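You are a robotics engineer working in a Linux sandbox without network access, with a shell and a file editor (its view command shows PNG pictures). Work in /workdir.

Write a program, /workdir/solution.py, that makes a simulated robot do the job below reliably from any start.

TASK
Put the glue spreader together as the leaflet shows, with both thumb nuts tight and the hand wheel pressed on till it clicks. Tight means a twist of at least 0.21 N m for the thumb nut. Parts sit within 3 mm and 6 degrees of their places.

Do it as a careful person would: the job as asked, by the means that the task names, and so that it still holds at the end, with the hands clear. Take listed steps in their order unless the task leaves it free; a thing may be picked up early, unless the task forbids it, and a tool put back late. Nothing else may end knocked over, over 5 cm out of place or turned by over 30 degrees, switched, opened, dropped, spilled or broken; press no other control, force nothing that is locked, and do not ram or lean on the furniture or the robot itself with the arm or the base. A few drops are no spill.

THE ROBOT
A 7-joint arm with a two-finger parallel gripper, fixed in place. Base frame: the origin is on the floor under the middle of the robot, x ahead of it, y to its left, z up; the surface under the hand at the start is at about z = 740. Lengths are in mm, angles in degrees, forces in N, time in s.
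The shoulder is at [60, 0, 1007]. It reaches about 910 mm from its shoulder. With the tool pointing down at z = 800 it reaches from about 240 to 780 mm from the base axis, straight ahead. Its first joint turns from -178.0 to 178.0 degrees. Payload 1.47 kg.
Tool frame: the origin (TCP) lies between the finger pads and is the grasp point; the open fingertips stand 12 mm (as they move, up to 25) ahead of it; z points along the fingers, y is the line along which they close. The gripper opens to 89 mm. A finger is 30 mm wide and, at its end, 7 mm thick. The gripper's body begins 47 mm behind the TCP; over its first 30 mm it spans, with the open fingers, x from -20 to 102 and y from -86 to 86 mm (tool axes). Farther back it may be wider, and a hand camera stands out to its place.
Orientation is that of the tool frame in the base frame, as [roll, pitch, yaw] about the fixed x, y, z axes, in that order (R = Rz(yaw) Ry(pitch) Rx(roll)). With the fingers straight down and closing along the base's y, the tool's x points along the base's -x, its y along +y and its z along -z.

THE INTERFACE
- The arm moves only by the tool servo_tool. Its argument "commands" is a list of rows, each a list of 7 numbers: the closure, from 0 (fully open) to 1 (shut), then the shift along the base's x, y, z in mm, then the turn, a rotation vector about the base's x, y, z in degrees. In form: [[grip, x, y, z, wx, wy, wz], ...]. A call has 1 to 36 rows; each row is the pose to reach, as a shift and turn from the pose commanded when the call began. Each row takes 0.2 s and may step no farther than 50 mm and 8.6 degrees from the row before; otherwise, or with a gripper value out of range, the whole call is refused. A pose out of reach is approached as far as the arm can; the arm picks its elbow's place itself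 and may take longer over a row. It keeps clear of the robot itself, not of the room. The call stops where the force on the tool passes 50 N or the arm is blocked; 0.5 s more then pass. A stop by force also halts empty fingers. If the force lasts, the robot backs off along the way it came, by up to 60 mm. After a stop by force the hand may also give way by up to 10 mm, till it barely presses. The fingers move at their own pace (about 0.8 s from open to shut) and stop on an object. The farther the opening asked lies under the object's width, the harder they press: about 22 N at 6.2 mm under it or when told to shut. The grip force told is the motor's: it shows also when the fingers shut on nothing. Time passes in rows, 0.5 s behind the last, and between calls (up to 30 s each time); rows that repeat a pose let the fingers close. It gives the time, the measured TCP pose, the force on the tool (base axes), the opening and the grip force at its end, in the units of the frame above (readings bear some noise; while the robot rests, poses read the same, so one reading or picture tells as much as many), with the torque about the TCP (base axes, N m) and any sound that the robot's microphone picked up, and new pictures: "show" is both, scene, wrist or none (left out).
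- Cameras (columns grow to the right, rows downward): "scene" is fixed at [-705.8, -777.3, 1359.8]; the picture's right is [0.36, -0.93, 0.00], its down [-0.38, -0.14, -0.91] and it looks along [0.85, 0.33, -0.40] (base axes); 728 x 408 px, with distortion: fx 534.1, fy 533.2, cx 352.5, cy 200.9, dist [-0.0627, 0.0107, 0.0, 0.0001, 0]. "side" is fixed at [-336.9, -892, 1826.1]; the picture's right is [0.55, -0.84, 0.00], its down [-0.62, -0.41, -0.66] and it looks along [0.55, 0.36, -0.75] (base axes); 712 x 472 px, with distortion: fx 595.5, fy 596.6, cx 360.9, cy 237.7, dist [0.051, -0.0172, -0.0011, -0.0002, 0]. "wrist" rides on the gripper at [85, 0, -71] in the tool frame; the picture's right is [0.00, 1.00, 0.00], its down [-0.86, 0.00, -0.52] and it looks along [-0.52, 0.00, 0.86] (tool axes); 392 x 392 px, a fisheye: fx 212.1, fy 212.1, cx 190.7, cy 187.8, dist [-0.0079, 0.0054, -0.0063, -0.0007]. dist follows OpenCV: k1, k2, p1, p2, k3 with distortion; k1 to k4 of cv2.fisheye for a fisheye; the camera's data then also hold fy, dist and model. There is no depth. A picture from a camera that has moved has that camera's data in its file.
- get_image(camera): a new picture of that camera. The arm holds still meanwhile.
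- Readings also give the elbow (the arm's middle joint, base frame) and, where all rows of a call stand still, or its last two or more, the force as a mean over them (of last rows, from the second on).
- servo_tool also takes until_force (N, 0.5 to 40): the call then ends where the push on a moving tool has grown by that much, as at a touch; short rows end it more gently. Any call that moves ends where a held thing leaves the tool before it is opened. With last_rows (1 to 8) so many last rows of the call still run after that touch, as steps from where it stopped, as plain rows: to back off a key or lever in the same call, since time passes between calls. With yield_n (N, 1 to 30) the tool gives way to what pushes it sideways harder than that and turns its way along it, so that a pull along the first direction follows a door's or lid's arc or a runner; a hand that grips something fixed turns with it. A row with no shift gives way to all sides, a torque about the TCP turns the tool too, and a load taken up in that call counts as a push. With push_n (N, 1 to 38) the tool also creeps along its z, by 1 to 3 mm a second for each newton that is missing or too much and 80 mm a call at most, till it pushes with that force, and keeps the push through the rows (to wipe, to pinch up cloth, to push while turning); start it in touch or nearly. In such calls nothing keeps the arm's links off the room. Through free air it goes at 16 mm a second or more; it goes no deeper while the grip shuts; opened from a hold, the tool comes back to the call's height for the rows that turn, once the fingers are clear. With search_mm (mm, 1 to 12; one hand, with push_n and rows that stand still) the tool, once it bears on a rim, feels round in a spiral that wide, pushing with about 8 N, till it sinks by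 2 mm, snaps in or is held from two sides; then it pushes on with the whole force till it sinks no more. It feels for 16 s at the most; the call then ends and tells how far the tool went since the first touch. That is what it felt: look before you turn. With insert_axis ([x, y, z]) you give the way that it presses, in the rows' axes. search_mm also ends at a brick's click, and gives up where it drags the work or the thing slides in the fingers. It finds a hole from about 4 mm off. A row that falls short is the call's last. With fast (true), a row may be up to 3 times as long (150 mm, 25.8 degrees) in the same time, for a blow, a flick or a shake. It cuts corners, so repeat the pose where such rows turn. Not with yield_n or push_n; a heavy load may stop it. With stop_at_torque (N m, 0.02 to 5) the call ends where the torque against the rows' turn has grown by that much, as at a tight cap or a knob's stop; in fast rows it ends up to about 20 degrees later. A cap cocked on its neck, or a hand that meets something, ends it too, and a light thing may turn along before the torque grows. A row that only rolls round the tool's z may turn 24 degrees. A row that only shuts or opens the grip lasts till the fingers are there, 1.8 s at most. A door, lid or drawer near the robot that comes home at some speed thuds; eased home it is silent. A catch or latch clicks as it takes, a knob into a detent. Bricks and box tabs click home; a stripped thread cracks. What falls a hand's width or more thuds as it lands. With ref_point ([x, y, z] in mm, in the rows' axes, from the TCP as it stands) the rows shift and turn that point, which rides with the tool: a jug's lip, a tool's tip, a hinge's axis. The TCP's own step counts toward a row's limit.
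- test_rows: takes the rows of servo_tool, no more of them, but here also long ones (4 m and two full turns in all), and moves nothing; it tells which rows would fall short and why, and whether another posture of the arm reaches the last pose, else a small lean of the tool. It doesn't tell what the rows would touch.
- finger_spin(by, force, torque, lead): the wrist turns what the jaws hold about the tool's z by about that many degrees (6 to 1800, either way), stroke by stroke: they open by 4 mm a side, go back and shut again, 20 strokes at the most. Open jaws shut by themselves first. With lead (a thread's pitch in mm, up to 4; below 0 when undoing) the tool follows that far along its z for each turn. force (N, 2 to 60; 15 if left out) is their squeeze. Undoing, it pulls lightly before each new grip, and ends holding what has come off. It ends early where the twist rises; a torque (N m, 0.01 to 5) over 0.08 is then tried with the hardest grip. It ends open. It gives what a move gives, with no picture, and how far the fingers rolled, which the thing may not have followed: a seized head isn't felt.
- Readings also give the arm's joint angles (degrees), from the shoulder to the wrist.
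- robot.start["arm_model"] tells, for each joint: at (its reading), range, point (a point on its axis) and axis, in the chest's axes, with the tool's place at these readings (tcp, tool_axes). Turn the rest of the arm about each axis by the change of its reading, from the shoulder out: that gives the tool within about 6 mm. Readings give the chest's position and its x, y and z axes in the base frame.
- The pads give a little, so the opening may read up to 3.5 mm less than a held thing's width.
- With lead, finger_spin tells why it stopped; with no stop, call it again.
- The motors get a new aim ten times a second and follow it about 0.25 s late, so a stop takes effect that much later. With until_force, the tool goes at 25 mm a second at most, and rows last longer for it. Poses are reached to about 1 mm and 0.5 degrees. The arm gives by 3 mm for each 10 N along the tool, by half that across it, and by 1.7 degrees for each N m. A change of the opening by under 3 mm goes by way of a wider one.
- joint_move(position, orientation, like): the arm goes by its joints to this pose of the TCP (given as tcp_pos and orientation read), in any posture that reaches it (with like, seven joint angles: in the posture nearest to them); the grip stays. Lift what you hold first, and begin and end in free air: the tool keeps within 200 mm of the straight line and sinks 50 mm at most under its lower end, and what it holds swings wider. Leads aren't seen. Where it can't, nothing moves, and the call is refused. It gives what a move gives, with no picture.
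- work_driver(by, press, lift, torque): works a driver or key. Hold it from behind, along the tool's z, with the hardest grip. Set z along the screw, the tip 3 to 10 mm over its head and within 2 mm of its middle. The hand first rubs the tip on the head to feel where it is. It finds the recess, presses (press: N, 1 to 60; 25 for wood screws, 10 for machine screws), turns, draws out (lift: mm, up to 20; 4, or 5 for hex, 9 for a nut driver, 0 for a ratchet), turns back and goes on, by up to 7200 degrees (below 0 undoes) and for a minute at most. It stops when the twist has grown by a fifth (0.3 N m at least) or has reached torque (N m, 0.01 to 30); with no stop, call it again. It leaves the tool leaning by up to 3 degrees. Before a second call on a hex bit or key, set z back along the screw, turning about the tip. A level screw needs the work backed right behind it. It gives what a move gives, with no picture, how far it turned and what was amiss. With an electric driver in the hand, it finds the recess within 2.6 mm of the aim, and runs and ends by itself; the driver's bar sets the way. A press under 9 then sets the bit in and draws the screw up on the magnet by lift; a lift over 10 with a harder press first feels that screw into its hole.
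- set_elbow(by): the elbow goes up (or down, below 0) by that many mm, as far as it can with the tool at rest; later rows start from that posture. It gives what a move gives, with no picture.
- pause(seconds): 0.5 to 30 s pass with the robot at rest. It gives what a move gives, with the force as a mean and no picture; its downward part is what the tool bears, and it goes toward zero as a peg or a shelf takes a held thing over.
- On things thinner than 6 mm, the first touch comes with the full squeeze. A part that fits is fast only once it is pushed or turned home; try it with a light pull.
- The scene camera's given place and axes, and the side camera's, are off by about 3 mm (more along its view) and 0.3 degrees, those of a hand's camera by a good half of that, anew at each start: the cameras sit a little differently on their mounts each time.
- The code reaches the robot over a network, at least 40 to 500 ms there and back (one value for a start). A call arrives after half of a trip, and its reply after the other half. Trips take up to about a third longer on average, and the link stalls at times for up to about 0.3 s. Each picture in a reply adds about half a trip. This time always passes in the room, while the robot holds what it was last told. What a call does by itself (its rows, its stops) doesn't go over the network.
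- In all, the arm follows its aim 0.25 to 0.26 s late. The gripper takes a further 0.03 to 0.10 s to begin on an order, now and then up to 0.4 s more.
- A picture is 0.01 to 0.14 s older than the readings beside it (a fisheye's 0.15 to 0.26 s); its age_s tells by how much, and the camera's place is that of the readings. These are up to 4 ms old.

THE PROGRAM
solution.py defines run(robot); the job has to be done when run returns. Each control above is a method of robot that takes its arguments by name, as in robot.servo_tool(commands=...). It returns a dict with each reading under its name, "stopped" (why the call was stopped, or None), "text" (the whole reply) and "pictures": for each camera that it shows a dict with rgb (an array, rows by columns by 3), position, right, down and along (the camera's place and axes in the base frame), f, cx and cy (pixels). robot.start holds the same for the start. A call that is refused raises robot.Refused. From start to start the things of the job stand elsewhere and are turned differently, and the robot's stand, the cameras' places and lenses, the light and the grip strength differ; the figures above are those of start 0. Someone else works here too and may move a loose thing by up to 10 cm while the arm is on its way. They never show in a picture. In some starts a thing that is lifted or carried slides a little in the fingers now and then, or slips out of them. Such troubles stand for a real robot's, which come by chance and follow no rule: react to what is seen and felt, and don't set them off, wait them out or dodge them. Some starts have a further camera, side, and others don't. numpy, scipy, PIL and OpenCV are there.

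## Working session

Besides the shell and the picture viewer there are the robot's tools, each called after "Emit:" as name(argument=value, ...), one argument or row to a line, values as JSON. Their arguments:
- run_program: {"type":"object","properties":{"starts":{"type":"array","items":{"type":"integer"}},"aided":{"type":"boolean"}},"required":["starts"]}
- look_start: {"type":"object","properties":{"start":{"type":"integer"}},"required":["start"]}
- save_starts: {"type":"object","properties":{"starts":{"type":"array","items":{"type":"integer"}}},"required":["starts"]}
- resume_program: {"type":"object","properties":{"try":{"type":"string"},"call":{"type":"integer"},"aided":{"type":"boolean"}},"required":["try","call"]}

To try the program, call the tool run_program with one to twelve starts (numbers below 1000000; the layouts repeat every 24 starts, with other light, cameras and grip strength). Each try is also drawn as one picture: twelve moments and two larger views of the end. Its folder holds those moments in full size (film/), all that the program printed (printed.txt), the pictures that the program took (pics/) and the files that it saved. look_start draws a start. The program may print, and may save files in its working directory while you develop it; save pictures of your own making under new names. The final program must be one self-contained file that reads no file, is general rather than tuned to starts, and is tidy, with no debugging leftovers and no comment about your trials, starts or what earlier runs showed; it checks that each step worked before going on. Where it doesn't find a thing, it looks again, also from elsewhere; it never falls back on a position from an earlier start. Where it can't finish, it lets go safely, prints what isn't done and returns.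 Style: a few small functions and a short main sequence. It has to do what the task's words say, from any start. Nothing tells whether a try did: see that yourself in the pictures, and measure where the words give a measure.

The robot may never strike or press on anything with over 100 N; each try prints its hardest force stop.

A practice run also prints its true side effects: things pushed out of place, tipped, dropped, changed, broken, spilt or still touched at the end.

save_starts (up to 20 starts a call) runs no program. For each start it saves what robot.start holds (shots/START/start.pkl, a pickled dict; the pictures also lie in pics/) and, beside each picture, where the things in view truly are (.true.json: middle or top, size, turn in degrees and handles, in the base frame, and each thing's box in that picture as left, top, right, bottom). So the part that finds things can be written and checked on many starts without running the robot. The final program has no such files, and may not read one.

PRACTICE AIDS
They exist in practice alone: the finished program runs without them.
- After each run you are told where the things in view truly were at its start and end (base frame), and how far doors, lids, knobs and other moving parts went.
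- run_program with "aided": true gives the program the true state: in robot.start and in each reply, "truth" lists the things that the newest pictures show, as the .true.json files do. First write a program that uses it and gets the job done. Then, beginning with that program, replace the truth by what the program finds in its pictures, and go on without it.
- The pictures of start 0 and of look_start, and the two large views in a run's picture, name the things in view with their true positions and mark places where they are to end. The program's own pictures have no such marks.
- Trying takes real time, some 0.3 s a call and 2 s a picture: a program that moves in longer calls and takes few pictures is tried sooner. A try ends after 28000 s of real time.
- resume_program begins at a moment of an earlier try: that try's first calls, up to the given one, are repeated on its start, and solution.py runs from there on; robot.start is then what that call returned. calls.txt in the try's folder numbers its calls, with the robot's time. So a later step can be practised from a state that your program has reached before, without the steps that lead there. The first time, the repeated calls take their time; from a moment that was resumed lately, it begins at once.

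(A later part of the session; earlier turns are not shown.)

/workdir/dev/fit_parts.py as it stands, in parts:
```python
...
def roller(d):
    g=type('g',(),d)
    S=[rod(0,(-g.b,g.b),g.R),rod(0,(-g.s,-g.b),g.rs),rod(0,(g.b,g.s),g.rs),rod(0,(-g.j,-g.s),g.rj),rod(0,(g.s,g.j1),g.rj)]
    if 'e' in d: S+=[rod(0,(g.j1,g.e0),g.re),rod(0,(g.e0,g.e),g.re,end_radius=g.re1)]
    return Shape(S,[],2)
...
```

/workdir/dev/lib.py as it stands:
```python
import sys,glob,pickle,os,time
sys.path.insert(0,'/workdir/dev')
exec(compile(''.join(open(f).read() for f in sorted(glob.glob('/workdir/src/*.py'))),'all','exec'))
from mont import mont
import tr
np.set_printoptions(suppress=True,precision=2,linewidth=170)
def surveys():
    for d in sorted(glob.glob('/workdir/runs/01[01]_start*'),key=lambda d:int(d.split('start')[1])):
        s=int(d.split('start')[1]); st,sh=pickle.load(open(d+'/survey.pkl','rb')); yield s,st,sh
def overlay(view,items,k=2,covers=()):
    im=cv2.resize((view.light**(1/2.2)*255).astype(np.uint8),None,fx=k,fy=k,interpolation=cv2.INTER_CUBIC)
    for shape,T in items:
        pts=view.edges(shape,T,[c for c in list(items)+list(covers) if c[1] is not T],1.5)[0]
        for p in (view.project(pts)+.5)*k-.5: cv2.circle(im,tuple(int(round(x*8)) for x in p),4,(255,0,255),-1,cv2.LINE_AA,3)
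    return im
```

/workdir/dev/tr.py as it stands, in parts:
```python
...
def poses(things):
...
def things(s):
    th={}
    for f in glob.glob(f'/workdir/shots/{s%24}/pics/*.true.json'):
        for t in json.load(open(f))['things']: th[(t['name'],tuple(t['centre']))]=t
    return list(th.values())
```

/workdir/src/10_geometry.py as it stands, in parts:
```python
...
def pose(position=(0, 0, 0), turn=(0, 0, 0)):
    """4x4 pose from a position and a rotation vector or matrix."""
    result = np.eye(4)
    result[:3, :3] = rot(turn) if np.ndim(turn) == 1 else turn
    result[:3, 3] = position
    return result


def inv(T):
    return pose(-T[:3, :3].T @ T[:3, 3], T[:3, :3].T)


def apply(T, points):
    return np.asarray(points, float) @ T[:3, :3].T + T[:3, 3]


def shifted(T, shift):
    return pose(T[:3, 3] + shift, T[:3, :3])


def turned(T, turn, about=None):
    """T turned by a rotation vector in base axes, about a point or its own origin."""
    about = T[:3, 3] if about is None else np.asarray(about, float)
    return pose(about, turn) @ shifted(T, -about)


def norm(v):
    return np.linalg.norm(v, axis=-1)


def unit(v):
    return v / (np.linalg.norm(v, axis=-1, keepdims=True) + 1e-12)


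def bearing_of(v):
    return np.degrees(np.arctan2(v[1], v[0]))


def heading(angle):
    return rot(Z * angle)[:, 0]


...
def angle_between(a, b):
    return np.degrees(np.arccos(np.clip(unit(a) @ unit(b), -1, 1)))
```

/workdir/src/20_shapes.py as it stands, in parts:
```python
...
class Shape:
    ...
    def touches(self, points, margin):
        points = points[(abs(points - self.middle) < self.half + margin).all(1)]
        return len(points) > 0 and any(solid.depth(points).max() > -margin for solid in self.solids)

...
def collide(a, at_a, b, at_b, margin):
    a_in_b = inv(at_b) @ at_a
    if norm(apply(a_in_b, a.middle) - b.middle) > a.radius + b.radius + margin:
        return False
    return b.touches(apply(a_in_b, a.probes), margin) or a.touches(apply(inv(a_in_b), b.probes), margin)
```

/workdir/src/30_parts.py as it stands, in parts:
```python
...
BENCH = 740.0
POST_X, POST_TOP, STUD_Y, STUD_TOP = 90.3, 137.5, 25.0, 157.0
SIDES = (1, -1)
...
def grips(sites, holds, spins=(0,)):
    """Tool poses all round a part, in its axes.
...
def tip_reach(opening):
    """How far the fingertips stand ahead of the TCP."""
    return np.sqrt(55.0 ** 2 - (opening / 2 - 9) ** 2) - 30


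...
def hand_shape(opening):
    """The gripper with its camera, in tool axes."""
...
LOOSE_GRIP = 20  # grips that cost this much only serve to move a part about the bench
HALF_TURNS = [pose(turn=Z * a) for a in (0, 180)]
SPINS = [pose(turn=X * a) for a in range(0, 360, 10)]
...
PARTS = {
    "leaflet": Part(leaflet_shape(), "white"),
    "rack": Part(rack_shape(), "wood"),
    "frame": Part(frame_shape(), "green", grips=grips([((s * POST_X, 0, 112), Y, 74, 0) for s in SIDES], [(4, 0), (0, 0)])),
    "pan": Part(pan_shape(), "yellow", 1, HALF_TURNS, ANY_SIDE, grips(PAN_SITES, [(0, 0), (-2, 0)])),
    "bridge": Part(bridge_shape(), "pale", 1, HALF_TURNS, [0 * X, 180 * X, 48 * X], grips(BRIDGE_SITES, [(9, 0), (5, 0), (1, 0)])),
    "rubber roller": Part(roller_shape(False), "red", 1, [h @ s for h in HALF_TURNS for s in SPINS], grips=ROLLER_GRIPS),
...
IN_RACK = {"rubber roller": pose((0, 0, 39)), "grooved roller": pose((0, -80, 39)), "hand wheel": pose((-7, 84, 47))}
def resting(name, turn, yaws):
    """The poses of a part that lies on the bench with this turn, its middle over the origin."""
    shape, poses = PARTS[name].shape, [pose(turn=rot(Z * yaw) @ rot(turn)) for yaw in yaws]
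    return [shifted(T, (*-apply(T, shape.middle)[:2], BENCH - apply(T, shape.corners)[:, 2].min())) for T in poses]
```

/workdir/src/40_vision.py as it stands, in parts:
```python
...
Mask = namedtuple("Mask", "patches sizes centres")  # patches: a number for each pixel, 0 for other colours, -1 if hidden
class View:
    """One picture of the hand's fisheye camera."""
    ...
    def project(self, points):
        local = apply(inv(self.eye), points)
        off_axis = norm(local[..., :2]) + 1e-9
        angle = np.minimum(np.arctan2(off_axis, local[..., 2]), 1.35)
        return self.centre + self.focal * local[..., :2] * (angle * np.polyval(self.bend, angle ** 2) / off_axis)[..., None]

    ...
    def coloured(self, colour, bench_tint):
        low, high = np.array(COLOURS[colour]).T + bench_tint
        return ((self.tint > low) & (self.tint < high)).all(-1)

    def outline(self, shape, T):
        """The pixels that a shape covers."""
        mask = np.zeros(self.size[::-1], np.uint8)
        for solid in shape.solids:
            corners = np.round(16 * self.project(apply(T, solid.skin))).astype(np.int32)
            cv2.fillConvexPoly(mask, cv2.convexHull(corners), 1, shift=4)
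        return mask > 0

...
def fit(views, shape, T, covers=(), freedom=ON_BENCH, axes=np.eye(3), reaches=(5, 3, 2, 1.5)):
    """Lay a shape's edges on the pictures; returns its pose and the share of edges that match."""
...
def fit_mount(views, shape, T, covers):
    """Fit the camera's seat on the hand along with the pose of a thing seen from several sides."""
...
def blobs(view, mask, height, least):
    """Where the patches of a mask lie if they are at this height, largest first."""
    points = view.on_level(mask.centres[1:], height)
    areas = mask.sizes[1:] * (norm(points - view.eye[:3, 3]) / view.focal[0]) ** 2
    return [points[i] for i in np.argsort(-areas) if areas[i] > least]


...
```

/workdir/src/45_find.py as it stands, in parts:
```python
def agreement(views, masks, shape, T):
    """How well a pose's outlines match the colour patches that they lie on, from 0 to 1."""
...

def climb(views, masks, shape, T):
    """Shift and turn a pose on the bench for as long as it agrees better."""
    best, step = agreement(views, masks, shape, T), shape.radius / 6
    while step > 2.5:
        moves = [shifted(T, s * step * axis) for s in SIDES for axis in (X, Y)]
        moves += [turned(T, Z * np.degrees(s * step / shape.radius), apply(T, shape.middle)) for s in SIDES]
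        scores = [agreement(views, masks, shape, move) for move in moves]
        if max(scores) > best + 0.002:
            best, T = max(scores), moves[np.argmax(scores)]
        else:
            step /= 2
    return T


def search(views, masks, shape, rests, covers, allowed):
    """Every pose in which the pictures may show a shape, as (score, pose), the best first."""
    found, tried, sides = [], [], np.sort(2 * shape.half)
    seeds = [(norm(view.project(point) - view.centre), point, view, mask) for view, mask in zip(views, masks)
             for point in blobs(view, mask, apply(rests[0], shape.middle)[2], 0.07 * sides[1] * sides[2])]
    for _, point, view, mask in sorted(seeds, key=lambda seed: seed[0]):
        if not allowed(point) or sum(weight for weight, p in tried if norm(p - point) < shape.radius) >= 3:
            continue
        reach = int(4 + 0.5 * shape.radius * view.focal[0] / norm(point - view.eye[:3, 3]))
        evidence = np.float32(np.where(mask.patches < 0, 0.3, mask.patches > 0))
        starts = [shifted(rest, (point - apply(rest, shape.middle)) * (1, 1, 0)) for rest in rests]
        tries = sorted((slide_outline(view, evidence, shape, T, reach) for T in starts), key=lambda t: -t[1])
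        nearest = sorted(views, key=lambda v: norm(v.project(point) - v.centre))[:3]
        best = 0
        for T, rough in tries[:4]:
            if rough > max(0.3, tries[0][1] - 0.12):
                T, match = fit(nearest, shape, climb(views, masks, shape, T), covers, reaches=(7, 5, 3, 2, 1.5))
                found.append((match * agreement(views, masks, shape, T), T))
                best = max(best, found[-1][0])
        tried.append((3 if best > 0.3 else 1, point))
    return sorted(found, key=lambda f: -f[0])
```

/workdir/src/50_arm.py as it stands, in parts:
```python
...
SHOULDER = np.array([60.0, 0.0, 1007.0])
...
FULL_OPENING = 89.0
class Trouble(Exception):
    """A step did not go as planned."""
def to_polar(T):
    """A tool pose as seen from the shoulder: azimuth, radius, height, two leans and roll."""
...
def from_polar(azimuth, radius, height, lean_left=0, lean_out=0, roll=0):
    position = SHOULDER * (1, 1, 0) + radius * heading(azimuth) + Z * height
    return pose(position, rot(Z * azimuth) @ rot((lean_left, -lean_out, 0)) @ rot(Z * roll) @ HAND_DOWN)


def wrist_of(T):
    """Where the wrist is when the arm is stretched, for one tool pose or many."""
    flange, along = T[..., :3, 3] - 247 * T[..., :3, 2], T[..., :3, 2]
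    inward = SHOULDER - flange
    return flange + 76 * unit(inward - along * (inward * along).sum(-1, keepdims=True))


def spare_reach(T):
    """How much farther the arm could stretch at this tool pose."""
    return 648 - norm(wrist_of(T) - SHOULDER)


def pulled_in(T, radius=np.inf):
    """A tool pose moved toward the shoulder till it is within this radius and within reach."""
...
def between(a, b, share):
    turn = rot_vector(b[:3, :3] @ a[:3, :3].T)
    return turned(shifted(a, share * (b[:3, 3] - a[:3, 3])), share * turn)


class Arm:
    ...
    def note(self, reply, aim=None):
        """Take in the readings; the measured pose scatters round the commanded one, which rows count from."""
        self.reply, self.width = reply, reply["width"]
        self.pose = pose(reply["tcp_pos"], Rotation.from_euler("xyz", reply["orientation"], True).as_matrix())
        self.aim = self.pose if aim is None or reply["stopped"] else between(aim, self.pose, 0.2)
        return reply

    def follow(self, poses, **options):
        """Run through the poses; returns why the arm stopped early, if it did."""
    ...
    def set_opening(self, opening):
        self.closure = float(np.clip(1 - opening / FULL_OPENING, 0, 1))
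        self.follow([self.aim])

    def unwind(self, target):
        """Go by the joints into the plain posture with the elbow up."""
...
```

```bash
cd /workdir && sed -i 's/\[0 \* X, 180 \* X, 48 \* X\]/[0 * X, 42 * X, 90 * X, 180 * X]/' src/30_parts.py && rm src/60_cell.py src/70_plan.py src/80_job.py && python3 - <<'E'
p='src/45_find.py'; s=open(p).read()
a=s.index('def climb'); b=s.index('def search')
s=s[:a]+'''def climb(views, masks, shape, T, shifts=(X, Y), turns=(Z,)):
    """Shift and turn a pose for as long as it agrees better."""
    best, step = agreement(views, masks, shape, T), shape.radius / 6
    while step > 2.5:
        moves = [shifted(T, s * step * axis) for s in SIDES for axis in shifts]
        moves += [turned(T, axis * np.degrees(s * step / shape.radius), apply(T, shape.middle)) for s in SIDES for axis in turns]
        scores = [agreement(views, masks, shape, move) for move in moves]
        if max(scores) > best + 0.002:
            best, T = max(scores), moves[np.argmax(scores)]
        else:
            step /= 2
    return T


'''+s[b:].rstrip('\n')+'\n\n\n'
open(p,'w').write(s)
E
cat > src/60_cell.py <<'E'
# ---------------------------------------------------------------- the work place

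CLEAR = BENCH + STUD_TOP + 28  # height at which hand and load pass over everything but the leaflet
NEAR = 630  # radius within which they pass the leaflet


class Thing:
    def __init__(self, name, T):
        self.name, self.shape, self.pose, self.fitted = name, PARTS[name].shape, T, False

    @property
    def middle(self):
        return apply(self.pose, self.shape.middle)


def above(T, load=np.zeros((0, 3))):
    """A tool pose raised till the hand and its load (corners in tool axes) are clear of the frame."""
    lowest = apply(T, np.r_[hand_shape(21).corners, load])[:, 2].min()
    return pulled_in(shifted(T, Z * max(0, CLEAR - lowest)))


def backed_off(T):
    return pulled_in(T @ pose(-45 * Z))


class Cell:
    """The arm, and what is known of the things round it."""

    def __init__(self, robot):
        self.arm, self.things, self.mount = Arm(robot), [], np.eye(4)
        self.frame = self.held = self.grip = self.bench_tint = self.bench = self.bare = None

    def named(self, name):
        return [thing for thing in self.things if thing.name == name]

    def lacks(self, name):
        return len(self.named(name)) < PARTS[name].count

    def others(self, but=None):
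        return [thing for thing in self.things if thing is not but]

    def covers(self, but=None):
        return [(thing.shape, thing.pose) for thing in self.others(but)]

    def on_bench(self, point, margin=0):
        return cv2.pointPolygonTest(self.bench, tuple(map(float, point[:2])), True) > margin

    def check(self, stopped=None):
        """Make sure that a move ran through, and that the part is still in the fingers."""
        if self.held and (self.arm.width < self.grip.width / 2 or "left the tool" in (self.arm.reply["stopped"] or "")):
            thing, self.held = self.held, None
            self.things.remove(thing)
            raise Trouble(f"the {thing.name} slipped out of the fingers")
        if stopped:
            raise Trouble(f"the arm was stopped: {stopped}")

    def move(self, target):
        self.check(self.arm.line(target))

    def touch(self, target, step=5, force=8):
        """Move till the target or a touch; tells whether there was one."""
        stopped = self.arm.line(target, step, until_force=force)
        self.check()
        return bool(stopped)

    def creep(self, target, force=8):
        if self.touch(target, force=force):
            raise Trouble("something is in the way")

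    def travel(self, target):
        """Rise, swing over everything and stop above the target."""
        arm = self.arm
        load = apply(inv(self.grip.tool), self.held.shape.corners) if self.held else np.zeros((0, 3))
        raised, step = functools.partial(above, load=load), 20 if self.held else 40
        line, swing = functools.partial(arm.line, step=step), functools.partial(arm.swing, step=step, raised=raised)
        start, end = raised(arm.pose), raised(target)
        for move, T in ((line, start), (line, pulled_in(start, NEAR)), (swing, pulled_in(end, NEAR)), (line, end)):
            if not np.allclose(T[:3], arm.pose[:3], atol=(0.03, 0.03, 0.03, 3)):
                self.check(move(T))

    def look(self):
        view = View(self.arm.robot.get_image(camera="wrist")["pictures"]["wrist"], self.arm.pose, self.arm.width)
        view.eye = view.told @ self.mount
        if self.held:
            self.held.pose = self.arm.pose @ inv(self.grip.tool)
        return view

    def look_from(self, T):
        self.travel(T)
        return self.look()

    def mask(self, view, name, but=None):
        """The patches of this part's colour, leaving out what the hand and known things hide."""
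        shown, hidden = view.coloured(PARTS[name].colour, self.bench_tint), ~view.open
        for thing in self.others(but):
            if not (thing.name == "rack" and name in IN_RACK):
                alike = thing.name in ("leaflet", "rack") or PARTS[name].colour in ("pale", "dark", PARTS[thing.name].colour)
                hidden = hidden | view.outline(thing.shape, thing.pose) & (alike | ~shown)
        closed = cv2.morphologyEx(np.uint8(shown), cv2.MORPH_CLOSE, np.ones((15, 15) if name == "leaflet" else (3, 3)))
        _, patches, stats, centres = cv2.connectedComponentsWithStats(closed & ~hidden)
        return Mask(np.where(hidden, -1, patches), stats[:, cv2.CC_STAT_AREA], centres)

    def refit(self, thing, views):
        """Fit a known thing anew; returns how well the pictures show it, and its pose."""
        T, match = fit(views, thing.shape, thing.pose, self.covers(thing), reaches=(7, 4, 3, 2, 1.5))
        return match * agreement(views, [self.mask(view, thing.name, thing) for view in views], thing.shape, T), T


E
cat > src/70_plan.py <<'E'
# ---------------------------------------------------------------- planning

Station = namedtuple("Station", "pose way room cost")  # where a part lies, its way out of there, the fingers' spare room
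ROOM_TO_GRIP, ROOM_TO_RELEASE = 12, 8


def strain(T):
    """How awkward tool poses are for the arm."""
    outward = (T[..., :3, 3] - SHOULDER)[..., :2]
    lean, roll = np.degrees(np.arccos(np.clip([-T[..., 2, 2], (unit(outward) * unit(T[..., :2, 0])).sum(-1)], -1, 1)))
    spare = spare_reach(T)
    possible = (spare > 8) & (lean < 62) & (norm(outward) > 200) & (norm(outward - 247 * T[..., :2, 2]) > 200)
    return np.where(possible, (lean / 20) ** 2 + (roll / 130) ** 4 + 8 / np.maximum(spare, 8), np.inf)


def trail(*poses):
    """Poses along straight moves."""
    return [between(a, b, s) for a, b in zip(poses, poses[1:])
            for s in np.linspace(0, 1, 2 + int(norm((b - a)[:3, 3]) / 14))]


def blocked(shape, poses, things, margin):
    return any(apply(T, shape.corners)[:, 2].min() < BENCH + min(margin, 1.5)
               or any(collide(shape, T, t.shape, t.pose, 18 if t.name == "leaflet" else margin) for t in things) for T in poses)


def forearm_blocked(T, things):
    points = np.linspace(wrist_of(T), SHOULDER, 20)[:10]
    return points[0, 2] < BENCH + 65 or any(t.shape.touches(apply(inv(t.pose), points), 60) for t in things)


def hand_gets_to(T, opening, thing, others):
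    """Whether the open hand can come down to this pose round a thing."""
    hand = hand_shape(round(opening))
    if blocked(hand, [T], others, 2) or blocked(hand, [T], [thing], 1) or forearm_blocked(T, others):
        return False
    back = backed_off(T)
    high = above(back)
    return not (blocked(hand, trail(T, back), [thing], 1) or blocked(hand, trail(T, back, high, pulled_in(high, NEAR)), others, 2))


def is_free(station, name, grip, others):
    """Whether the hand can come to a station empty and leave it with the part, or the other way round."""
    thing, T, hand = Thing(name, station.pose), station.pose @ grip.tool, hand_shape(round(grip.width))
    out = shifted(T, station.way)
    if blocked(hand, [T], others, 1.5) or spare_reach(out) < 6 or not hand_gets_to(T, grip.width + station.room, thing, others):
        return False
    high = above(out, apply(inv(grip.tool), thing.shape.corners))
    path = trail(out, high, pulled_in(high, NEAR))
    return not (blocked(hand, trail(T, out) + path, others, 1.5)
                or blocked(thing.shape, [P @ inv(grip.tool) for P in path], others, -1))


def plan(name, grips, others, *sides):
    """The easiest grip that is free at one station of each side, followed by these stations; or None."""
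    if not all(sides):
        return None
    tools = np.array([grip.tool for grip in grips])
    costs = [np.array([station.cost + strain(station.pose @ tools) for station in side]) for side in sides]
    totals = np.array([grip.cost for grip in grips]) + sum(cost.min(0) for cost in costs)
    free = functools.cache(lambda s, k, g: is_free(sides[s][k], name, grips[g], others))
    while totals.min() < np.inf:
        g = totals.argmin()
        chosen = [cost[:, g].argmin() for cost in costs]
        bad = next((s for s, k in enumerate(chosen) if not free(s, k, g)), None)
        if bad is None:
            return grips[g], *(side[k] for side, k in zip(sides, chosen))
        costs[bad][chosen[bad], g] = np.inf
        totals[g] = grips[g].cost + sum(cost[:, g].min() for cost in costs)
    return None


def firm_grips(name):
    return [grip for grip in PARTS[name].grips if grip.cost < LOOSE_GRIP]


def pick_ups(thing):
    on_peg = thing.name == "hand wheel" and thing.middle[2] > BENCH + 40 and abs(thing.pose[2, 0]) < 0.2
    way = 27 * thing.pose[:3, 0] if on_peg else 25 * Z
    return [Station(thing.pose @ twin, way, ROOM_TO_GRIP, 0) for twin in PARTS[thing.name].twins]


def seats(frame, step):
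    """The stations in which a step may leave its part."""
    turns = SPINS if step.name == "hand wheel" else PARTS[step.name].twins
    return [Station(frame @ pose(step.seat + Z * drop) @ turn, frame[:3, :3] @ (step.entry - Z * drop), ROOM_TO_RELEASE, drop / 10)
            for drop in step.drops for turn in turns]


def free_spots(cell, thing):
    """Three roomy places on the bench within easy reach."""
    room = cell.bare.copy()
    for other in cell.others(thing):
        local = apply(inv(other.pose), GRID) - other.shape.middle
        room = np.minimum(room, norm(np.maximum(abs(local) - other.shape.half, 0)))
    merit = np.minimum(room - thing.shape.radius, 90) - abs(norm((GRID - SHOULDER)[..., :2]) - 470) / 4
    merit = np.where(room > thing.shape.radius + 10, merit - norm(GRID - thing.middle) / 20, -np.inf)
    for _ in range(3):
        if merit.max() > -np.inf:
            spot = GRID[np.unravel_index(merit.argmax(), merit.shape)]
            merit[norm(GRID - spot) < 80] = -np.inf
            yield spot * (1, 1, 0)


def parking(cell, thing):
    """Stations on the bench; the more upright the part, the better."""
    return [Station(shifted(T, spot), 25 * Z, ROOM_TO_RELEASE, rank + norm(turn) / 4)
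            for rank, spot in enumerate(free_spots(cell, thing))
            for turn in PARTS[thing.name].rests for T in resting(thing.name, turn, range(0, 360, 45))]


E
cat > src/75_survey.py <<'E'
# ---------------------------------------------------------------- finding the things

GRID = np.dstack([*np.mgrid[-300:1200:10, -1200:1200:10], np.full((150, 240), BENCH)])
# viewpoints: azimuth from the frame's, radius, outward lean
SURVEY = [(-26, 430, 15), (-26, 560, 35), (4, 560, 35), (4, 430, 15), (34, 430, 15), (34, 560, 35)]
ELSEWHERE = [(60, 520, 25), (48, 400, 0), (19, 620, 5), (-11, 620, 5), (-40, 400, 0), (-55, 520, 25)]
LOOSE = [name for name in PARTS if name not in ("leaflet", "rack", "frame")]
ANYHOW = np.array([30, 30, 30, 30, 30, 30])


def map_bench(cell, views):
    """Learn the bench's colour, its outline, and how much bare room there is round each point."""
    tints = np.concatenate([view.tint[view.open] for view in views])
    cell.bench_tint = np.median(tints[(tints[:, 0] > 0.2) & (abs(tints[:, 1] + 0.95) < 0.55)], 0)
    votes = sum(cv2.remap(np.float32(view.open * (view.coloured("wood", cell.bench_tint) - 0.5)),
                          np.float32(view.project(GRID)), None, cv2.INTER_NEAREST) for view in views)
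    wood = cv2.medianBlur(np.uint8(votes > 0), 5)
    patches, _ = cv2.findContours(cv2.erode(wood, np.ones((5, 5))), cv2.RETR_EXTERNAL, cv2.CHAIN_APPROX_SIMPLE)
    columns, rows = cv2.convexHull(max(patches, key=cv2.contourArea))[:, 0].T
    cell.bench, cell.bare = np.float32(GRID[rows, columns, :2]), 10 * cv2.distanceTransform(wood, cv2.DIST_L2, 3)


def candidates(cell, name, views, rests, least):
    """Poses in which the views may show a part, the best first, as long as no known thing is there."""
    shape, reach = PARTS[name].shape, 200 if name == "leaflet" else 0
    allowed = lambda p: cell.on_bench(p, -reach) and 150 < norm((p - SHOULDER)[:2]) < 950 + reach
    given = []
    for score, T in search(views, [cell.mask(view, name) for view in views], shape, rests, cell.covers(), allowed):
        middle = apply(T, shape.middle)
        taken = any(collide(shape, T, t.shape, t.pose, -4) or norm(middle - t.middle) < 12 for t in cell.things)
        if score > least and not taken and cell.on_bench(T[:3, 3]) and all(norm(middle - p) > shape.radius for p in given):
            given.append(middle)
            yield T


def find(cell, name, views, rests, least=0.15):
    if cell.lacks(name):
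        for T in candidates(cell, name, views, rests, least):
            if cell.lacks(name):
                cell.things.append(Thing(name, T))


def spot_frame(cell):
    """Turn till a large green patch lies ahead; returns its azimuth."""
    start, views = to_polar(cell.arm.pose)[0], []
    ahead = list(np.clip(start + np.array([0, -35, 35, -70, 70]), -100, 100))
    while ahead and len(views) < 8:
        azimuth = ahead.pop(0)
        views.append(cell.look_from(from_polar(azimuth, 430, 1030, 0, 22)))
        map_bench(cell, views)
        spots = [p for p in blobs(views[-1], cell.mask(views[-1], "frame"), BENCH + 50, 5000) if cell.on_bench(p, -30)]
        if spots:
            ahead.insert(0, bearing_of(spots[0] - SHOULDER))
            if abs(ahead[0] - azimuth) < 15:
                return ahead[0]
    raise Trouble("the frame is not to be seen")


def locate_frame(cell, views):
    """Measure the frame from close by, and with it the camera's seat on the hand; returns the close views."""
    frame = cell.frame or Thing("frame", pose())
    score, T = cell.refit(frame, views) if cell.frame else (0, None)
    if score < 0.15:
        masks = [cell.mask(view, "frame", frame) for view in views]
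        found = search(views, masks, frame.shape, resting("frame", 0 * X, range(0, 360, 12)), [], cell.on_bench)
        if not found:
            raise Trouble("the frame is not to be seen")
        T = found[0][1]
    close = [cell.look_from(from_polar(*to_polar(T)[:2], CLEAR + 25, 0, 0, roll)) for roll in (130, 45, -45, -130)]
    both_ways = [fit(close, frame.shape, T @ way, reaches=(9, 6, 4, 2)) for way in (pose(), pose(-38 * Y, 180 * Z))]
    move_frame(cell, frame, max(both_ways, key=lambda f: f[1])[0])
    T, cell.mount = fit_mount(views + close, frame.shape, frame.pose, [(t.shape, t.pose) for t in cell.things if t.fitted])
    move_frame(cell, frame, T)
    cell.frame, cell.things = frame, [frame, *cell.others(frame)]
    return close


def move_frame(cell, frame, T):
    for thing in cell.things:
        if thing.fitted:
            thing.pose = T @ inv(frame.pose) @ thing.pose
    frame.pose = T


def find_rack(cell, views):
    """The red roller gives the rack's place; which way round it stands shows in the other roller."""
    rests = [shifted(T, 15 * Z) for T in resting("rubber roller", 0 * X, range(0, 180, 12))]
    for rubber in itertools.islice(candidates(cell, "rubber roller", views, rests, 0.15), 1):
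        masks = [cell.mask(view, "grooved roller") for view in views]
        racks = [rubber @ twin @ inv(IN_RACK["rubber roller"]) for twin in HALF_TURNS]
        rack = max(racks, key=lambda T: agreement(views, masks, PARTS["grooved roller"].shape, T @ IN_RACK["grooved roller"]))
        cell.things.append(Thing("rack", rack))
        for thing in [Thing(name, rack @ place) for name, place in IN_RACK.items() if cell.lacks(name)]:
            score, thing.pose = cell.refit(thing, views)
            cell.things += [thing] * int(score > 0.1)


def close_views(cell, point):
    """Pictures of a point from four sides, as near as is safe."""
    azimuth, options = bearing_of(point - SHOULDER), []
    for lean, roll, distance in itertools.product(itertools.product((-20, 0, 20), (0, 20, 45)), (0, 70, -70, 140, -140), (90, 140)):
        T = pose(point, from_polar(azimuth, 0, 0, *lean, roll)[:3, :3]) @ pose(-distance * Z)
        if strain(T) < np.inf and not forearm_blocked(T, cell.things):
            options.append((unit(apply(T, (85, 0, -71)) - point), strain(T) + distance / 10, T))
    views, sides = [], []
    while options and len(views) < 4:
        novelty = [min([angle_between(side, other) for other in sides], default=0) - cost for side, cost, _ in options]
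        side, _, T = options.pop(np.argmax(novelty))
        if not blocked(hand_shape(round(cell.arm.width)), trail(T, above(T), pulled_in(above(T), NEAR)), cell.things, 12):
            cell.travel(T)
            cell.creep(T)
            views.append(cell.look())
            sides.append(side)
    return views


def inspect(cell, name, rough):
    """Settle from close by how a part lies; returns the score and the pose."""
    part, point = PARTS[name], apply(rough, PARTS[name].shape.middle)
    views = close_views(cell, point)
    masks, found = [cell.mask(view, name) for view in views], [(0, rough)]
    for rests in ways_to_lie(name):
        for score, T in search(views, masks, part.shape, rests, cell.covers(), lambda p: norm(p - point) < part.shape.radius + 25)[:1]:
            tilted = climb(views, masks, part.shape, T, (X, Y, Z), (X, Y, Z))
            tilted, match = fit(views, part.shape, tilted, cell.covers(), ANYHOW, reaches=(7, 5, 3, 2, 1.5))
            found += [(score, T), (0.85 * match * agreement(views, masks, part.shape, tilted), tilted)]
    return max(found, key=lambda f: f[0])


def ways_to_lie(name):
    ways = [resting(name, turn, range(0, 360, 12)) for turn in PARTS[name].rests]
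    if name in IN_RACK:
        ways.append([shifted(T, Z * (BENCH + IN_RACK[name][2, 3] - T[2, 3])) for T in ways[0]])
    return ways


def find_astray(cell, name, views):
    """Search for a part that may lie anyhow."""
    for rough in itertools.islice(candidates(cell, name, views, sum(ways_to_lie(name), []), 0.04), 3):
        score, T = inspect(cell, name, rough)
        if score > 0.15:
            cell.things.append(Thing(name, T))
            if name == "hand wheel" and pick_ups(cell.things[-1])[0].way[2] < 10:
                cell.things = [t for t in cell.things if t.name != "rack"] + [Thing("rack", T @ inv(IN_RACK[name]))]
        if not cell.lacks(name):
            return


def take_stock(cell, views, as_laid_out):
    """Find what is not known yet; tells whether all is known now."""
    facing = round(to_polar(cell.frame.pose)[0]) - 90
    find(cell, "leaflet", views, resting("leaflet", 0 * X, range(facing - 72, facing + 73, 12)), 0.1)
    if cell.lacks("rack"):
        find_rack(cell, views)
    for name in LOOSE:
        if not as_laid_out and cell.lacks(name):
            find_astray(cell, name, views)
        elif name not in IN_RACK:
            find(cell, name, views, resting(name, 0 * X, (0, 18) if name == "thumb nut" else range(0, 180, 12)))
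    return not any(map(cell.lacks, PARTS))


def survey(cell):
    """Look the bench over: measure the frame, forget what has gone from its place, and find it."""
    first = cell.frame is None
    azimuth = spot_frame(cell) if first else to_polar(cell.frame.pose)[0]
    usual, further = ([from_polar(azimuth + side, radius, 1020, 0, lean) for side, radius, lean in points]
                      for points in (SURVEY, ELSEWHERE))
    views = [cell.look_from(T) for T in usual]
    map_bench(cell, views)
    close = locate_frame(cell, views)
    for thing in [t for t in cell.things if t.name in LOOSE and not t.fitted]:
        score, thing.pose = cell.refit(thing, views)
        if score < 0.13:
            cell.things.remove(thing)
    if not take_stock(cell, views if first else views + close, first):
        take_stock(cell, views + close + [cell.look_from(T) for T in further if cell.on_bench(T[:3, 3], 110)], False)


E
cat > src/80_hand.py <<'E'
# ---------------------------------------------------------------- handling

IN_FINGERS = np.array([1.5, 0.3, 3, 0.3, 4, 0.3])  # how far a fit may shift and turn a held part, in tool axes


def in_sight(view, thing):
    pixels = view.project(apply(thing.pose, thing.shape.corners))
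    return np.mean(norm(pixels - view.centre) < 0.85 * view.focal[0]) > 0.7


def measure(cell, thing):
    """Make sure that a loose thing is where it was, and note its exact pose."""
    view = cell.look()
    if in_sight(view, thing):
        score, T = cell.refit(thing, [view])
        if score < 0.12:
            raise Trouble(f"the {thing.name} is not where it was")
        thing.pose = T


def measure_held(cell, view):
    """Note how the part sits in the fingers, in which it may have slid or swung."""
    thing, tool, fits = cell.held, cell.arm.pose, []
    pads = apply(tool, Z * (tip_reach(cell.grip.width) - 8))
    for slide, swing in itertools.product((0, 6, 12), (0, 8, -8, 16, -16)):
        start = shifted(turned(thing.pose, tool[:3, 1] * swing, pads), -slide * Z)
        T, match = fit([view], thing.shape, start, (), IN_FINGERS, tool[:3, :3], (8, 5, 3, 2, 1.5))
        fits.append((match - 0.05 * bool(slide or swing), T))
    match, thing.pose = max(fits, key=lambda f: f[0])
    if match < 0.15:
        raise Trouble(f"the {thing.name} has shifted in the fingers")
    cell.grip = cell.grip._replace(tool=inv(thing.pose) @ tool)


def grasp(cell, thing, grip, twin):
    """Come down on a thing, looking twice on the way, and close the fingers."""
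    arm, tool = cell.arm, twin @ grip.tool
    cell.travel(backed_off(thing.pose @ tool))
    measure(cell, thing)
    arm.set_opening(grip.width + ROOM_TO_GRIP)
    cell.creep(backed_off(thing.pose @ tool))
    if thing is not cell.frame:
        measure(cell, thing)
    cell.creep(thing.pose @ tool)
    arm.set_opening(0)
    if not -4.5 < arm.width - grip.width < 3:
        raise Trouble(f"the fingers did not close on the {thing.name}")


def pick(cell, thing, grip, station):
    grasp(cell, thing, grip, inv(thing.pose) @ station.pose)
    cell.held, cell.grip = thing, grip
    cell.creep(shifted(cell.arm.pose, station.way), 20)
    measure_held(cell, cell.look())


def release(cell):
    arm = cell.arm
    if cell.held:
        cell.held.pose, cell.held = arm.pose @ inv(cell.grip.tool), None
    arm.set_opening(max(arm.width, cell.grip.width) + ROOM_TO_RELEASE)
    cell.creep(backed_off(arm.pose))


def set_down(cell):
    """Lower the held part onto a free spot of the bench till it touches, and let go."""
    thing = cell.held
    found = plan(thing.name, [cell.grip], cell.others(thing), parking(cell, thing))
    spot = next(free_spots(cell, thing), thing.middle)
    target = found[1].pose @ cell.grip.tool if found else from_polar(*to_polar(pose(spot))[:2], BENCH + 25)
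    cell.travel(target)
    if not cell.touch(shifted(target, 15 * Z), force=5):
        cell.touch(shifted(target, -3 * Z), 1.3, 3)
    release(cell)
    if found and norm((thing.pose - found[1].pose)[:3, 3]) < 5:
        thing.pose = found[1].pose


def feel_in(cell, seat, slack, taps):
    """Push the held part toward its seat; where it catches, draw back a little and try beside."""
    arm, outward, target = cell.arm, unit(seat.way), seat.pose @ cell.grip.tool
    across, left, least, tap = np.linalg.svd([outward])[2][1:], norm(seat.way), np.inf, 0
    while tap < taps and left > slack:
        beside = shifted(target, 0.45 * np.sqrt(tap) * heading(137.5 * tap)[:2] @ across)
        cell.move(shifted(beside, outward * min(norm(seat.way), left + 2.5)))
        cell.touch(beside, 1.3, 5)
        left, tap = outward @ (arm.pose - target)[:3, 3], tap + 1
        if left < least - 3:
            target, least, tap = beside, left, 0
    if left > slack:
        cell.creep(shifted(arm.pose, seat.way - outward * left), 20)
    return left <= slack


def get_clear(cell):
    """End whatever the hand was doing: it ends empty, high up and in the plain posture."""
    arm = cell.arm
    if cell.held:
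        cell.touch(above(arm.pose, apply(inv(cell.grip.tool), cell.held.shape.corners)), force=20)
        set_down(cell)
    elif above(arm.pose)[2, 3] > arm.pose[2, 3] + 10:
        arm.set_opening(max(arm.width, cell.opening))
        cell.touch(backed_off(arm.pose), force=12)
        cell.touch(above(arm.pose), force=12)
    rest = from_polar(to_polar(arm.pose)[0], 430, 1030, 0, 22)
    cell.travel(rest)
    arm.set_opening(FULL_OPENING)
    arm.unwind(rest)


E
cat > src/90_job.py <<'E'
# ---------------------------------------------------------------- the job

# seat: the part's place in the frame's axes; entry: from there to where it is just clear;
# slack: how far short of its seat the hand may leave it; drops: heights from which it may slide home by itself
Step = namedtuple("Step", "name seat entry slack drops", defaults=[2.5, (0,)])
STEPS = [Step("pan", (0, 0, 12), 12 * Z),
         *(Step("brass bearing", (s * POST_X, 0, 40), 102 * Z, drops=(32, 38, 44)) for s in SIDES),
         Step("grooved roller", (0, 0, 58), 92 * Z),
         *(Step("tall bearing", (s * POST_X, 0, 58), 84 * Z) for s in SIDES),
         Step("rubber roller", (0, 0, 108), 42 * Z),
         Step("bridge", (0, 0, 115.5), 27 * Z),
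         *(Step("thumb nut", (s * POST_X, s * STUD_Y, 145.5), 16 * Z, 9.5) for s in SIDES),
         Step("hand wheel", (122, 0, 58), 23 * X, 12)]
ATTEMPTS = 6


def over_stud(frame, step):
    """The tool pose that turns a nut which has just been put on."""
    return from_polar(*to_polar(frame @ pose(step.seat))[:2], BENCH + step.seat[2] + 38)


def seats_are_free(cell, frame, steps):
    """Whether the hand could do these steps with the frame at this pose."""
    others = [t for t in cell.things if t.name in ("leaflet", "rack")] + [Thing("frame", frame)]
    fitted = [Thing(step.name, frame @ pose(step.seat)) for step in STEPS]
    return (all(strain(over_stud(frame, step)) < np.inf for step in steps if step.name == "thumb nut")
            and all(plan(STEPS[i].name, firm_grips(STEPS[i].name), others + fitted[:i], seats(frame, STEPS[i]))
                    for i in reversed(range(len(STEPS) - len(steps), len(STEPS)))))


def plan_draw(cell, steps):
    """The shortest move of the frame along its length that brings all seats within reach."""
    frame = cell.frame
    for shift in sorted(range(-200, 201, 20), key=abs):
        goal = frame.pose @ pose(shift * X)
        in_the_way = [t for t in cell.others(frame) if shift and not t.fitted
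                      and blocked(frame.shape, [shifted(T, 2 * Z) for T in trail(frame.pose, goal)], [t], 8)]
        if (all(t.name in LOOSE for t in in_the_way) and all(cell.on_bench(p) for p in apply(goal, frame.shape.corners[:4]))
                and all(seats_are_free(cell, goal @ pose(error * X), steps) for error in (8, -8))):
            return shift, in_the_way
    return 0, []


def draw_frame(cell, shift):
    """Take the frame by its leading post and slide it over the bench."""
    frame, way = cell.frame, shift * cell.frame.pose[:3, 0]
    leading = [grip for grip in PARTS["frame"].grips if grip.tool[0, 3] * shift > 0]
    for grip in sorted(leading, key=lambda g: g.cost + strain(frame.pose @ g.tool)):
        ends = [Thing("frame", T) for T in (frame.pose, shifted(frame.pose, way))]
        if all(strain(end.pose @ grip.tool) < np.inf
               and hand_gets_to(end.pose @ grip.tool, grip.width + ROOM_TO_GRIP, end, cell.others(frame)) for end in ends):
            grasp(cell, frame, grip, pose())
            cell.grip = grip
            cell.check(cell.arm.line(shifted(cell.arm.pose, way), 4))
            move_frame(cell, frame, ends[1].pose)
            return release(cell)
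    raise Trouble("there is no way to take hold of the frame")


def make_room(cell, steps):
    """Where the frame stands too far off or too near, clear its way and draw it."""
    shift, in_the_way = plan_draw(cell, steps)
    if shift:
        reserved = [Thing("frame", cell.frame.pose @ pose(share * shift * X)) for share in (0.5, 1)]
        for thing in in_the_way:
            park(cell, thing, reserved)
        draw_frame(cell, shift)
        survey(cell)


def park(cell, thing, reserved=()):
    """Move a part to a handy spot, turning it upright as far as one grip can."""
    stations = parking(cell, thing, reserved)
    found = plan(thing.name, PARTS[thing.name].grips, cell.others(thing), pick_ups(thing), stations)
    if not found:
        raise Trouble(f"there is no way to take hold of the {thing.name}")
    pick(cell, thing, *found[:2])
    set_down(cell, reserved)


def fetch(cell, step):
    """Take up the part for a step in a grip that suits its seat, by way of the bench if need be."""
    for _ in range(5):
        loose = sorted((t for t in cell.named(step.name) if not t.fitted), key=lambda t: norm(t.middle - SHOULDER))
        if not loose:
            raise Trouble(f"the {step.name} is not to be seen")
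        thing, stations = loose[0], seats(cell.frame.pose, step)
        found = plan(step.name, firm_grips(step.name), cell.others(thing), pick_ups(thing), stations)
        if found:
            pick(cell, thing, *found[:2])
            found = plan(step.name, [cell.grip], cell.others(thing), stations)
            if found:
                return found[1]
            set_down(cell)
        else:
            park(cell, thing)
    raise Trouble(f"there is no good grip for the {step.name}")


def insert(cell, step, seat):
    """Bring the held part over its seat, check how it is held, and feel it in."""
    hover, frame = shifted(seat.pose, seat.way), cell.frame
    for taps in (5, 12, 20):
        view = cell.look_from(hover @ cell.grip.tool)
        measure_held(cell, view)
        if in_sight(view, frame) and fit([view], frame.shape, frame.pose, cell.covers(frame), reaches=(2, 1.5))[1] < 0.25:
            raise Trouble("the frame is not where it was")
        if not plan(step.name, [cell.grip], cell.others(cell.held), [seat]):
            raise Trouble(f"the {step.name} has shifted in the fingers")
        if not cell.touch(hover @ cell.grip.tool, force=6) and feel_in(cell, seat, step.slack, taps):
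            return
    raise Trouble(f"the {step.name} does not go in")


def tighten(cell, step):
    """Spin the nut down its stud till the twist is there."""
    arm, target = cell.arm, over_stud(cell.frame.pose, step)
    arm.set_opening(42)
    cell.travel(target)
    cell.creep(target)
    for _ in range(6):
        stopped = arm.note(arm.robot.finger_spin(by=1080, force=15, torque=0.3, lead=1.25))["stopped"]
        if stopped:
            break
    arm.closure = 1 - arm.width / FULL_OPENING
    cell.creep(backed_off(arm.pose))
    if "rose to the torque" not in (stopped or ""):
        raise Trouble(f"the thumb nut did not get tight: {stopped}")


def press_on(cell, seat):
    """Push the wheel along the shaft, a little at a time, till it clicks."""
    arm, inward = cell.arm, -unit(seat.way)
    target = arm.aim
    for _ in range(20):
        if "snap" in arm.reply["text"]:
            return
        if -inward @ arm.reply["contact_force"] > 28:
            break
        target = shifted(target, 1.2 * inward)
        cell.check(arm.follow([target]))
    raise Trouble("the hand wheel did not click")


def check_seat(cell, thing):
    view = cell.look()
    fit([view], thing.shape, thing.pose, cell.covers(thing), np.array([2, 2, 2, 2, 2, 2]), reaches=(3, 2, 1.5))


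def do_step(cell, step):
    seat = fetch(cell, step)
    thing = cell.held
    insert(cell, step, seat)
    if step.name == "hand wheel":
        press_on(cell, seat)
    release(cell)
    thing.pose, thing.fitted = shifted(seat.pose, seat.way - cell.frame.pose[:3, :3] @ step.entry), True
    if step.name == "thumb nut":
        tighten(cell, step)
    check_seat(cell, thing)


def run(robot):
    cell, steps, setbacks = Cell(robot), list(STEPS), 0
    while steps and setbacks < ATTEMPTS:
        try:
            get_clear(cell)
            survey(cell)
            make_room(cell, steps)
            while steps:
                do_step(cell, steps[0])
                steps.pop(0)
                setbacks = 0
        except (Trouble, robot.Refused) as trouble:
            print(f"Setback: {trouble}.")
            setbacks += 1
    get_clear(cell)
    print("Not done: " + ", ".join(step.name for step in steps) if steps else "The glue spreader is put together.")
E
python3 - <<'E'
p='/workdir/src/70_plan.py'; s=open(p).read()
s=s.replace('''def free_spots(cell, thing):''','''def free_spots(cell, thing, reserved):''').replace("for other in cell.others(thing):\n        local","for other in [*cell.others(thing), *reserved]:\n        local")
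s=s.replace("def parking(cell, thing):","def parking(cell, thing, reserved):").replace("enumerate(free_spots(cell, thing))","enumerate(free_spots(cell, thing, reserved))")
open(p,'w').write(s)
p='/workdir/src/80_hand.py'; s=open(p).read()
s=s.replace("def set_down(cell):","def set_down(cell, reserved=()):").replace("parking(cell, thing))","parking(cell, thing, reserved))").replace("free_spots(cell, thing),","free_spots(cell, thing, reserved),")
s=s.replace("arm.set_opening(max(arm.width, cell.opening))\n","arm.set_opening(max(arm.width, cell.grip.width + ROOM_TO_RELEASE if cell.grip else 0))\n")
s=s.replace("""    arm, tool = cell.arm, twin @ grip.tool
""","""    arm, tool, cell.grip = cell.arm, twin @ grip.tool, grip
""").replace("cell.held, cell.grip = thing, grip","cell.held = thing")
open(p,'w').write(s)
p='/workdir/src/90_job.py'; s=open(p).read()
s=s.replace("            cell.grip = grip\n","")
open(p,'w').write(s)
E
cat > dev/lay.py <<'E'
exec(open('/workdir/dev/lib.py').read())
class R: pass
def layout(s):
    r=R(); r.start=pickle.load(open(f'/workdir/shots/{s}/start.pkl','rb')); cell=Cell(r); th=tr.things(s)
    cell.things=[Thing(n,T) for n,T in tr.poses(th)]
    cell.frame=cell.named('frame')[0]
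    cell.things.append(Thing('rack',shifted(cell.named('rubber roller')[0].pose,-39*Z)))
    cell.bench=np.float32([(200,-1000),(1000,-1000),(1000,1000),(200,1000)]) if 0 else np.float32([(-300,-1000),(1000,-1000),(1000,1000),(-300,1000)])
    if os.path.exists(f'dev/cell{s}.pkl'):
        c=pickle.load(open(f'dev/cell{s}.pkl','rb')); cell.bench=c[-1]
        cell.things+=[Thing(n,T) for n,T in c[:-1] if n=='leaflet']
    cell.bare=np.array([[cv2.pointPolygonTest(cell.bench,(float(p[0]),float(p[1])),True) for p in row] for row in GRID])
    return cell
def sim_park(cell,thing,res=()):
    f=plan(thing.name,PARTS[thing.name].grips,cell.others(thing),pick_ups(thing),parking(cell,thing,res))
    if not f: return 'NOPARK'
    r=to_polar(f[1].pose@f[0].tool); thing.pose=f[2].pose; return 'park(%s r%d lean%d c%.0f>r%d t%d)'%(thing.name[:4],r[1],norm(r[3:5]),f[0].cost,to_polar(thing.pose)[1],angle_between(Z,thing.pose[:3,2]))
def sim_step(cell,step,thing=None):
    out=[]; frame=cell.frame
    thing = thing or min((t for t in cell.named(step.name) if not t.fitted), key=lambda t: norm((t.middle - SHOULDER)[:2]))
    for _ in range(5):
        f=plan(step.name,firm_grips(step.name),cell.others(thing),pick_ups(thing),seats(frame.pose,step))
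        if f: break
        out.append(sim_park(cell,thing))
        if out[-1]=='NOPARK': break
    if f:
        l=[norm(to_polar(st.pose@f[0].tool)[3:5]) for st in f[1:]]
        if max(l)>25 or f[0].cost>2.5: out.append('%s:%d/%d c%.0f'%(step.name[:4],*l,f[0].cost))
    else: out.append('FAIL '+step.name)
    thing.pose,thing.fitted=frame.pose@pose(step.seat),True
    return out
if __name__=='__main__' and 'lay' in sys.argv[0]:
  for s in map(int,sys.argv[1:]):
    cell=layout(s); frame=cell.frame; out=[]; t0=time.time()
    posts=[round(to_polar(frame.pose@pose((x,0,0)))[1]) for x in (90,-90)]
    shift,way=plan_draw(cell,STEPS); t1=time.time()
    if shift:
        res=[Thing("frame", cell.frame.pose @ pose(share * shift * X)) for share in (0.5, 1)]
        out+=['DRAW %d'%shift]+[sim_park(cell,t,res) for t in way]; frame.pose=frame.pose@pose(shift*X)
    for step in STEPS: out+=sim_step(cell,step)
    print(s,'L' if cell.named('leaflet') else '-',posts,*out,'%.0f+%.0fs'%(t1-t0,time.time()-t1),flush=True)
E
export OMP_NUM_THREADS=1 OPENBLAS_NUM_THREADS=1; (timeout 500 python3 dev/lay.py 0 1 2 3 4 5 6 7 8 9 10 11 > /tmp/a.txt 2>&1 &  timeout 500 python3 dev/lay.py 12 13 14 15 16 17 18 19 20 21 22 23 > /tmp/b.txt 2>&1; wait); cat /tmp/a.txt /tmp/b.txt
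```

```text
0 L [566, 563] 9+11s
1 L [659, 479] DRAW -60 brid:15/15 c3 hand:45/16 c2 93+34s
2 L [488, 649] hand:33/17 c1 6+14s
3 - [649, 627] brid:22/22 c3 7+11s
4 L [254, 434] brid:22/22 c4 hand:21/37 c0 21+21s
5 - [383, 376] brid:15/15 c3 7+10s
6 L [592, 417] 8+22s
7 - [439, 298] park(bras r834 lean37 c3>r469 t0) brid:15/15 c3 7+14s
8 L [713, 536] DRAW -100 81+22s
9 - [512, 511] 9+10s
10 - [350, 473] brid:15/15 c3 8+11s
11 L [418, 494] park(pan r784 lean22 c3>r457 t0) 9+16s
12 L [600, 524] bras:52/52 c2 brid:30/30 c1 8+15s
13 - [547, 663] bras:30/30 c1 brid:15/15 c9 7+12s
14 - [468, 464] park(tall r766 lean15 c1>r467 t0) 8+15s
15 L [577, 598] 9+13s
16 L [519, 697] DRAW 20 hand:45/16 c2 10+37s
17 - [518, 464] park(pan r756 lean22 c2>r471 t0) 8+18s
18 - [379, 386] 8+9s
19 L [422, 601] 7+12s
20 - [322, 502] 9+7s
21 L [536, 714] DRAW 40 hand:45/55 c2 10+14s
22 L [583, 573] brid:7/7 c8 9+11s
23 - [575, 603] brid:22/22 c4 12+16s
```

```bash
cd /workdir && export OMP_NUM_THREADS=1 OPENBLAS_NUM_THREADS=1; python3 -m cProfile -s cumtime dev/lay.py 16 2>&1 | head -40 | cut -c1-150
```

```text
16 L [519, 697] DRAW 20 hand:45/16 c2 11+34s
         16603197 function calls (16533046 primitive calls) in 48.113 seconds

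   Ordered by: cumulative time

   ncalls  tottime  percall  cumtime  percall filename:lineno(function)
    395/1    0.006    0.000   48.134   48.134 {built-in method builtins.exec}
        1    0.000    0.000   48.134   48.134 lay.py:1(<module>)
       44    0.247    0.006   44.870    1.020 all:807(plan)
     5146    0.009    0.000   43.437    0.008 {built-in method builtins.next}
    10084    0.031    0.000   43.430    0.004 all:818(<genexpr>)
     5363    0.023    0.000   43.399    0.008 all:814(<lambda>)
     5363    0.105    0.000   43.375    0.008 all:795(is_free)
       11    0.002    0.000   34.002    3.091 lay.py:18(sim_step)
62578/7903    0.265    0.000   33.272    0.004 {built-in method builtins.any}
     7492    0.021    0.000   33.079    0.004 all:775(blocked)
    36720    0.164    0.000   33.042    0.001 all:776(<genexpr>)
   332301    0.324    0.000   32.201    0.000 all:777(<genexpr>)
   303119    2.062    0.000   31.876    0.000 all:175(collide)
      373    0.013    0.000   16.384    0.044 all:785(hand_gets_to)
   160473    4.365    0.000   13.997    0.000 all:152(touches)
        1    0.000    0.000   10.966   10.966 all:1184(plan_draw)
  591/303    0.001    0.000   10.936    0.036 {built-in method builtins.all}
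        8    0.000    0.000   10.935    1.367 all:1192(<genexpr>)
        5    0.000    0.000   10.935    2.187 all:1175(seats_are_free)
       36    0.003    0.000   10.927    0.304 all:1180(<genexpr>)
  1287664    8.475    0.000    8.475    0.000 {method 'reduce' of 'numpy.ufunc' objects}
   390107    3.035    0.000    6.679    0.000 all:31(inv)
   213163    0.315    0.000    5.977    0.000 all:154(<genexpr>)
   528170    3.306    0.000    5.860    0.000 _linalg.py:2623(norm)
   493870    5.469    0.000    5.661    0.000 all:35(apply)
   492821    2.059    0.000    5.542    0.000 all:23(pose)
   414483    0.632    0.000    5.443    0.000 all:49(norm)
   193424    2.121    0.000    5.011    0.000 all:91(depth)
     1720    0.095    0.000    4.734    0.003 all:577(pulled_in)
   104519    0.243    0.000    4.347    0.000 all:572(spare_reach)
     1402    0.081    0.000    4.332    0.003 all:769(trail)
    16513    0.238    0.000    4.105    0.000 all:587(between)
   235350    0.217    0.000    3.141    0.000 {method 'min' of 'numpy.ndarray' objects}
   160473    0.190    0.000    3.138    0.000 {method 'all' of 'numpy.ndarray' objects}
```

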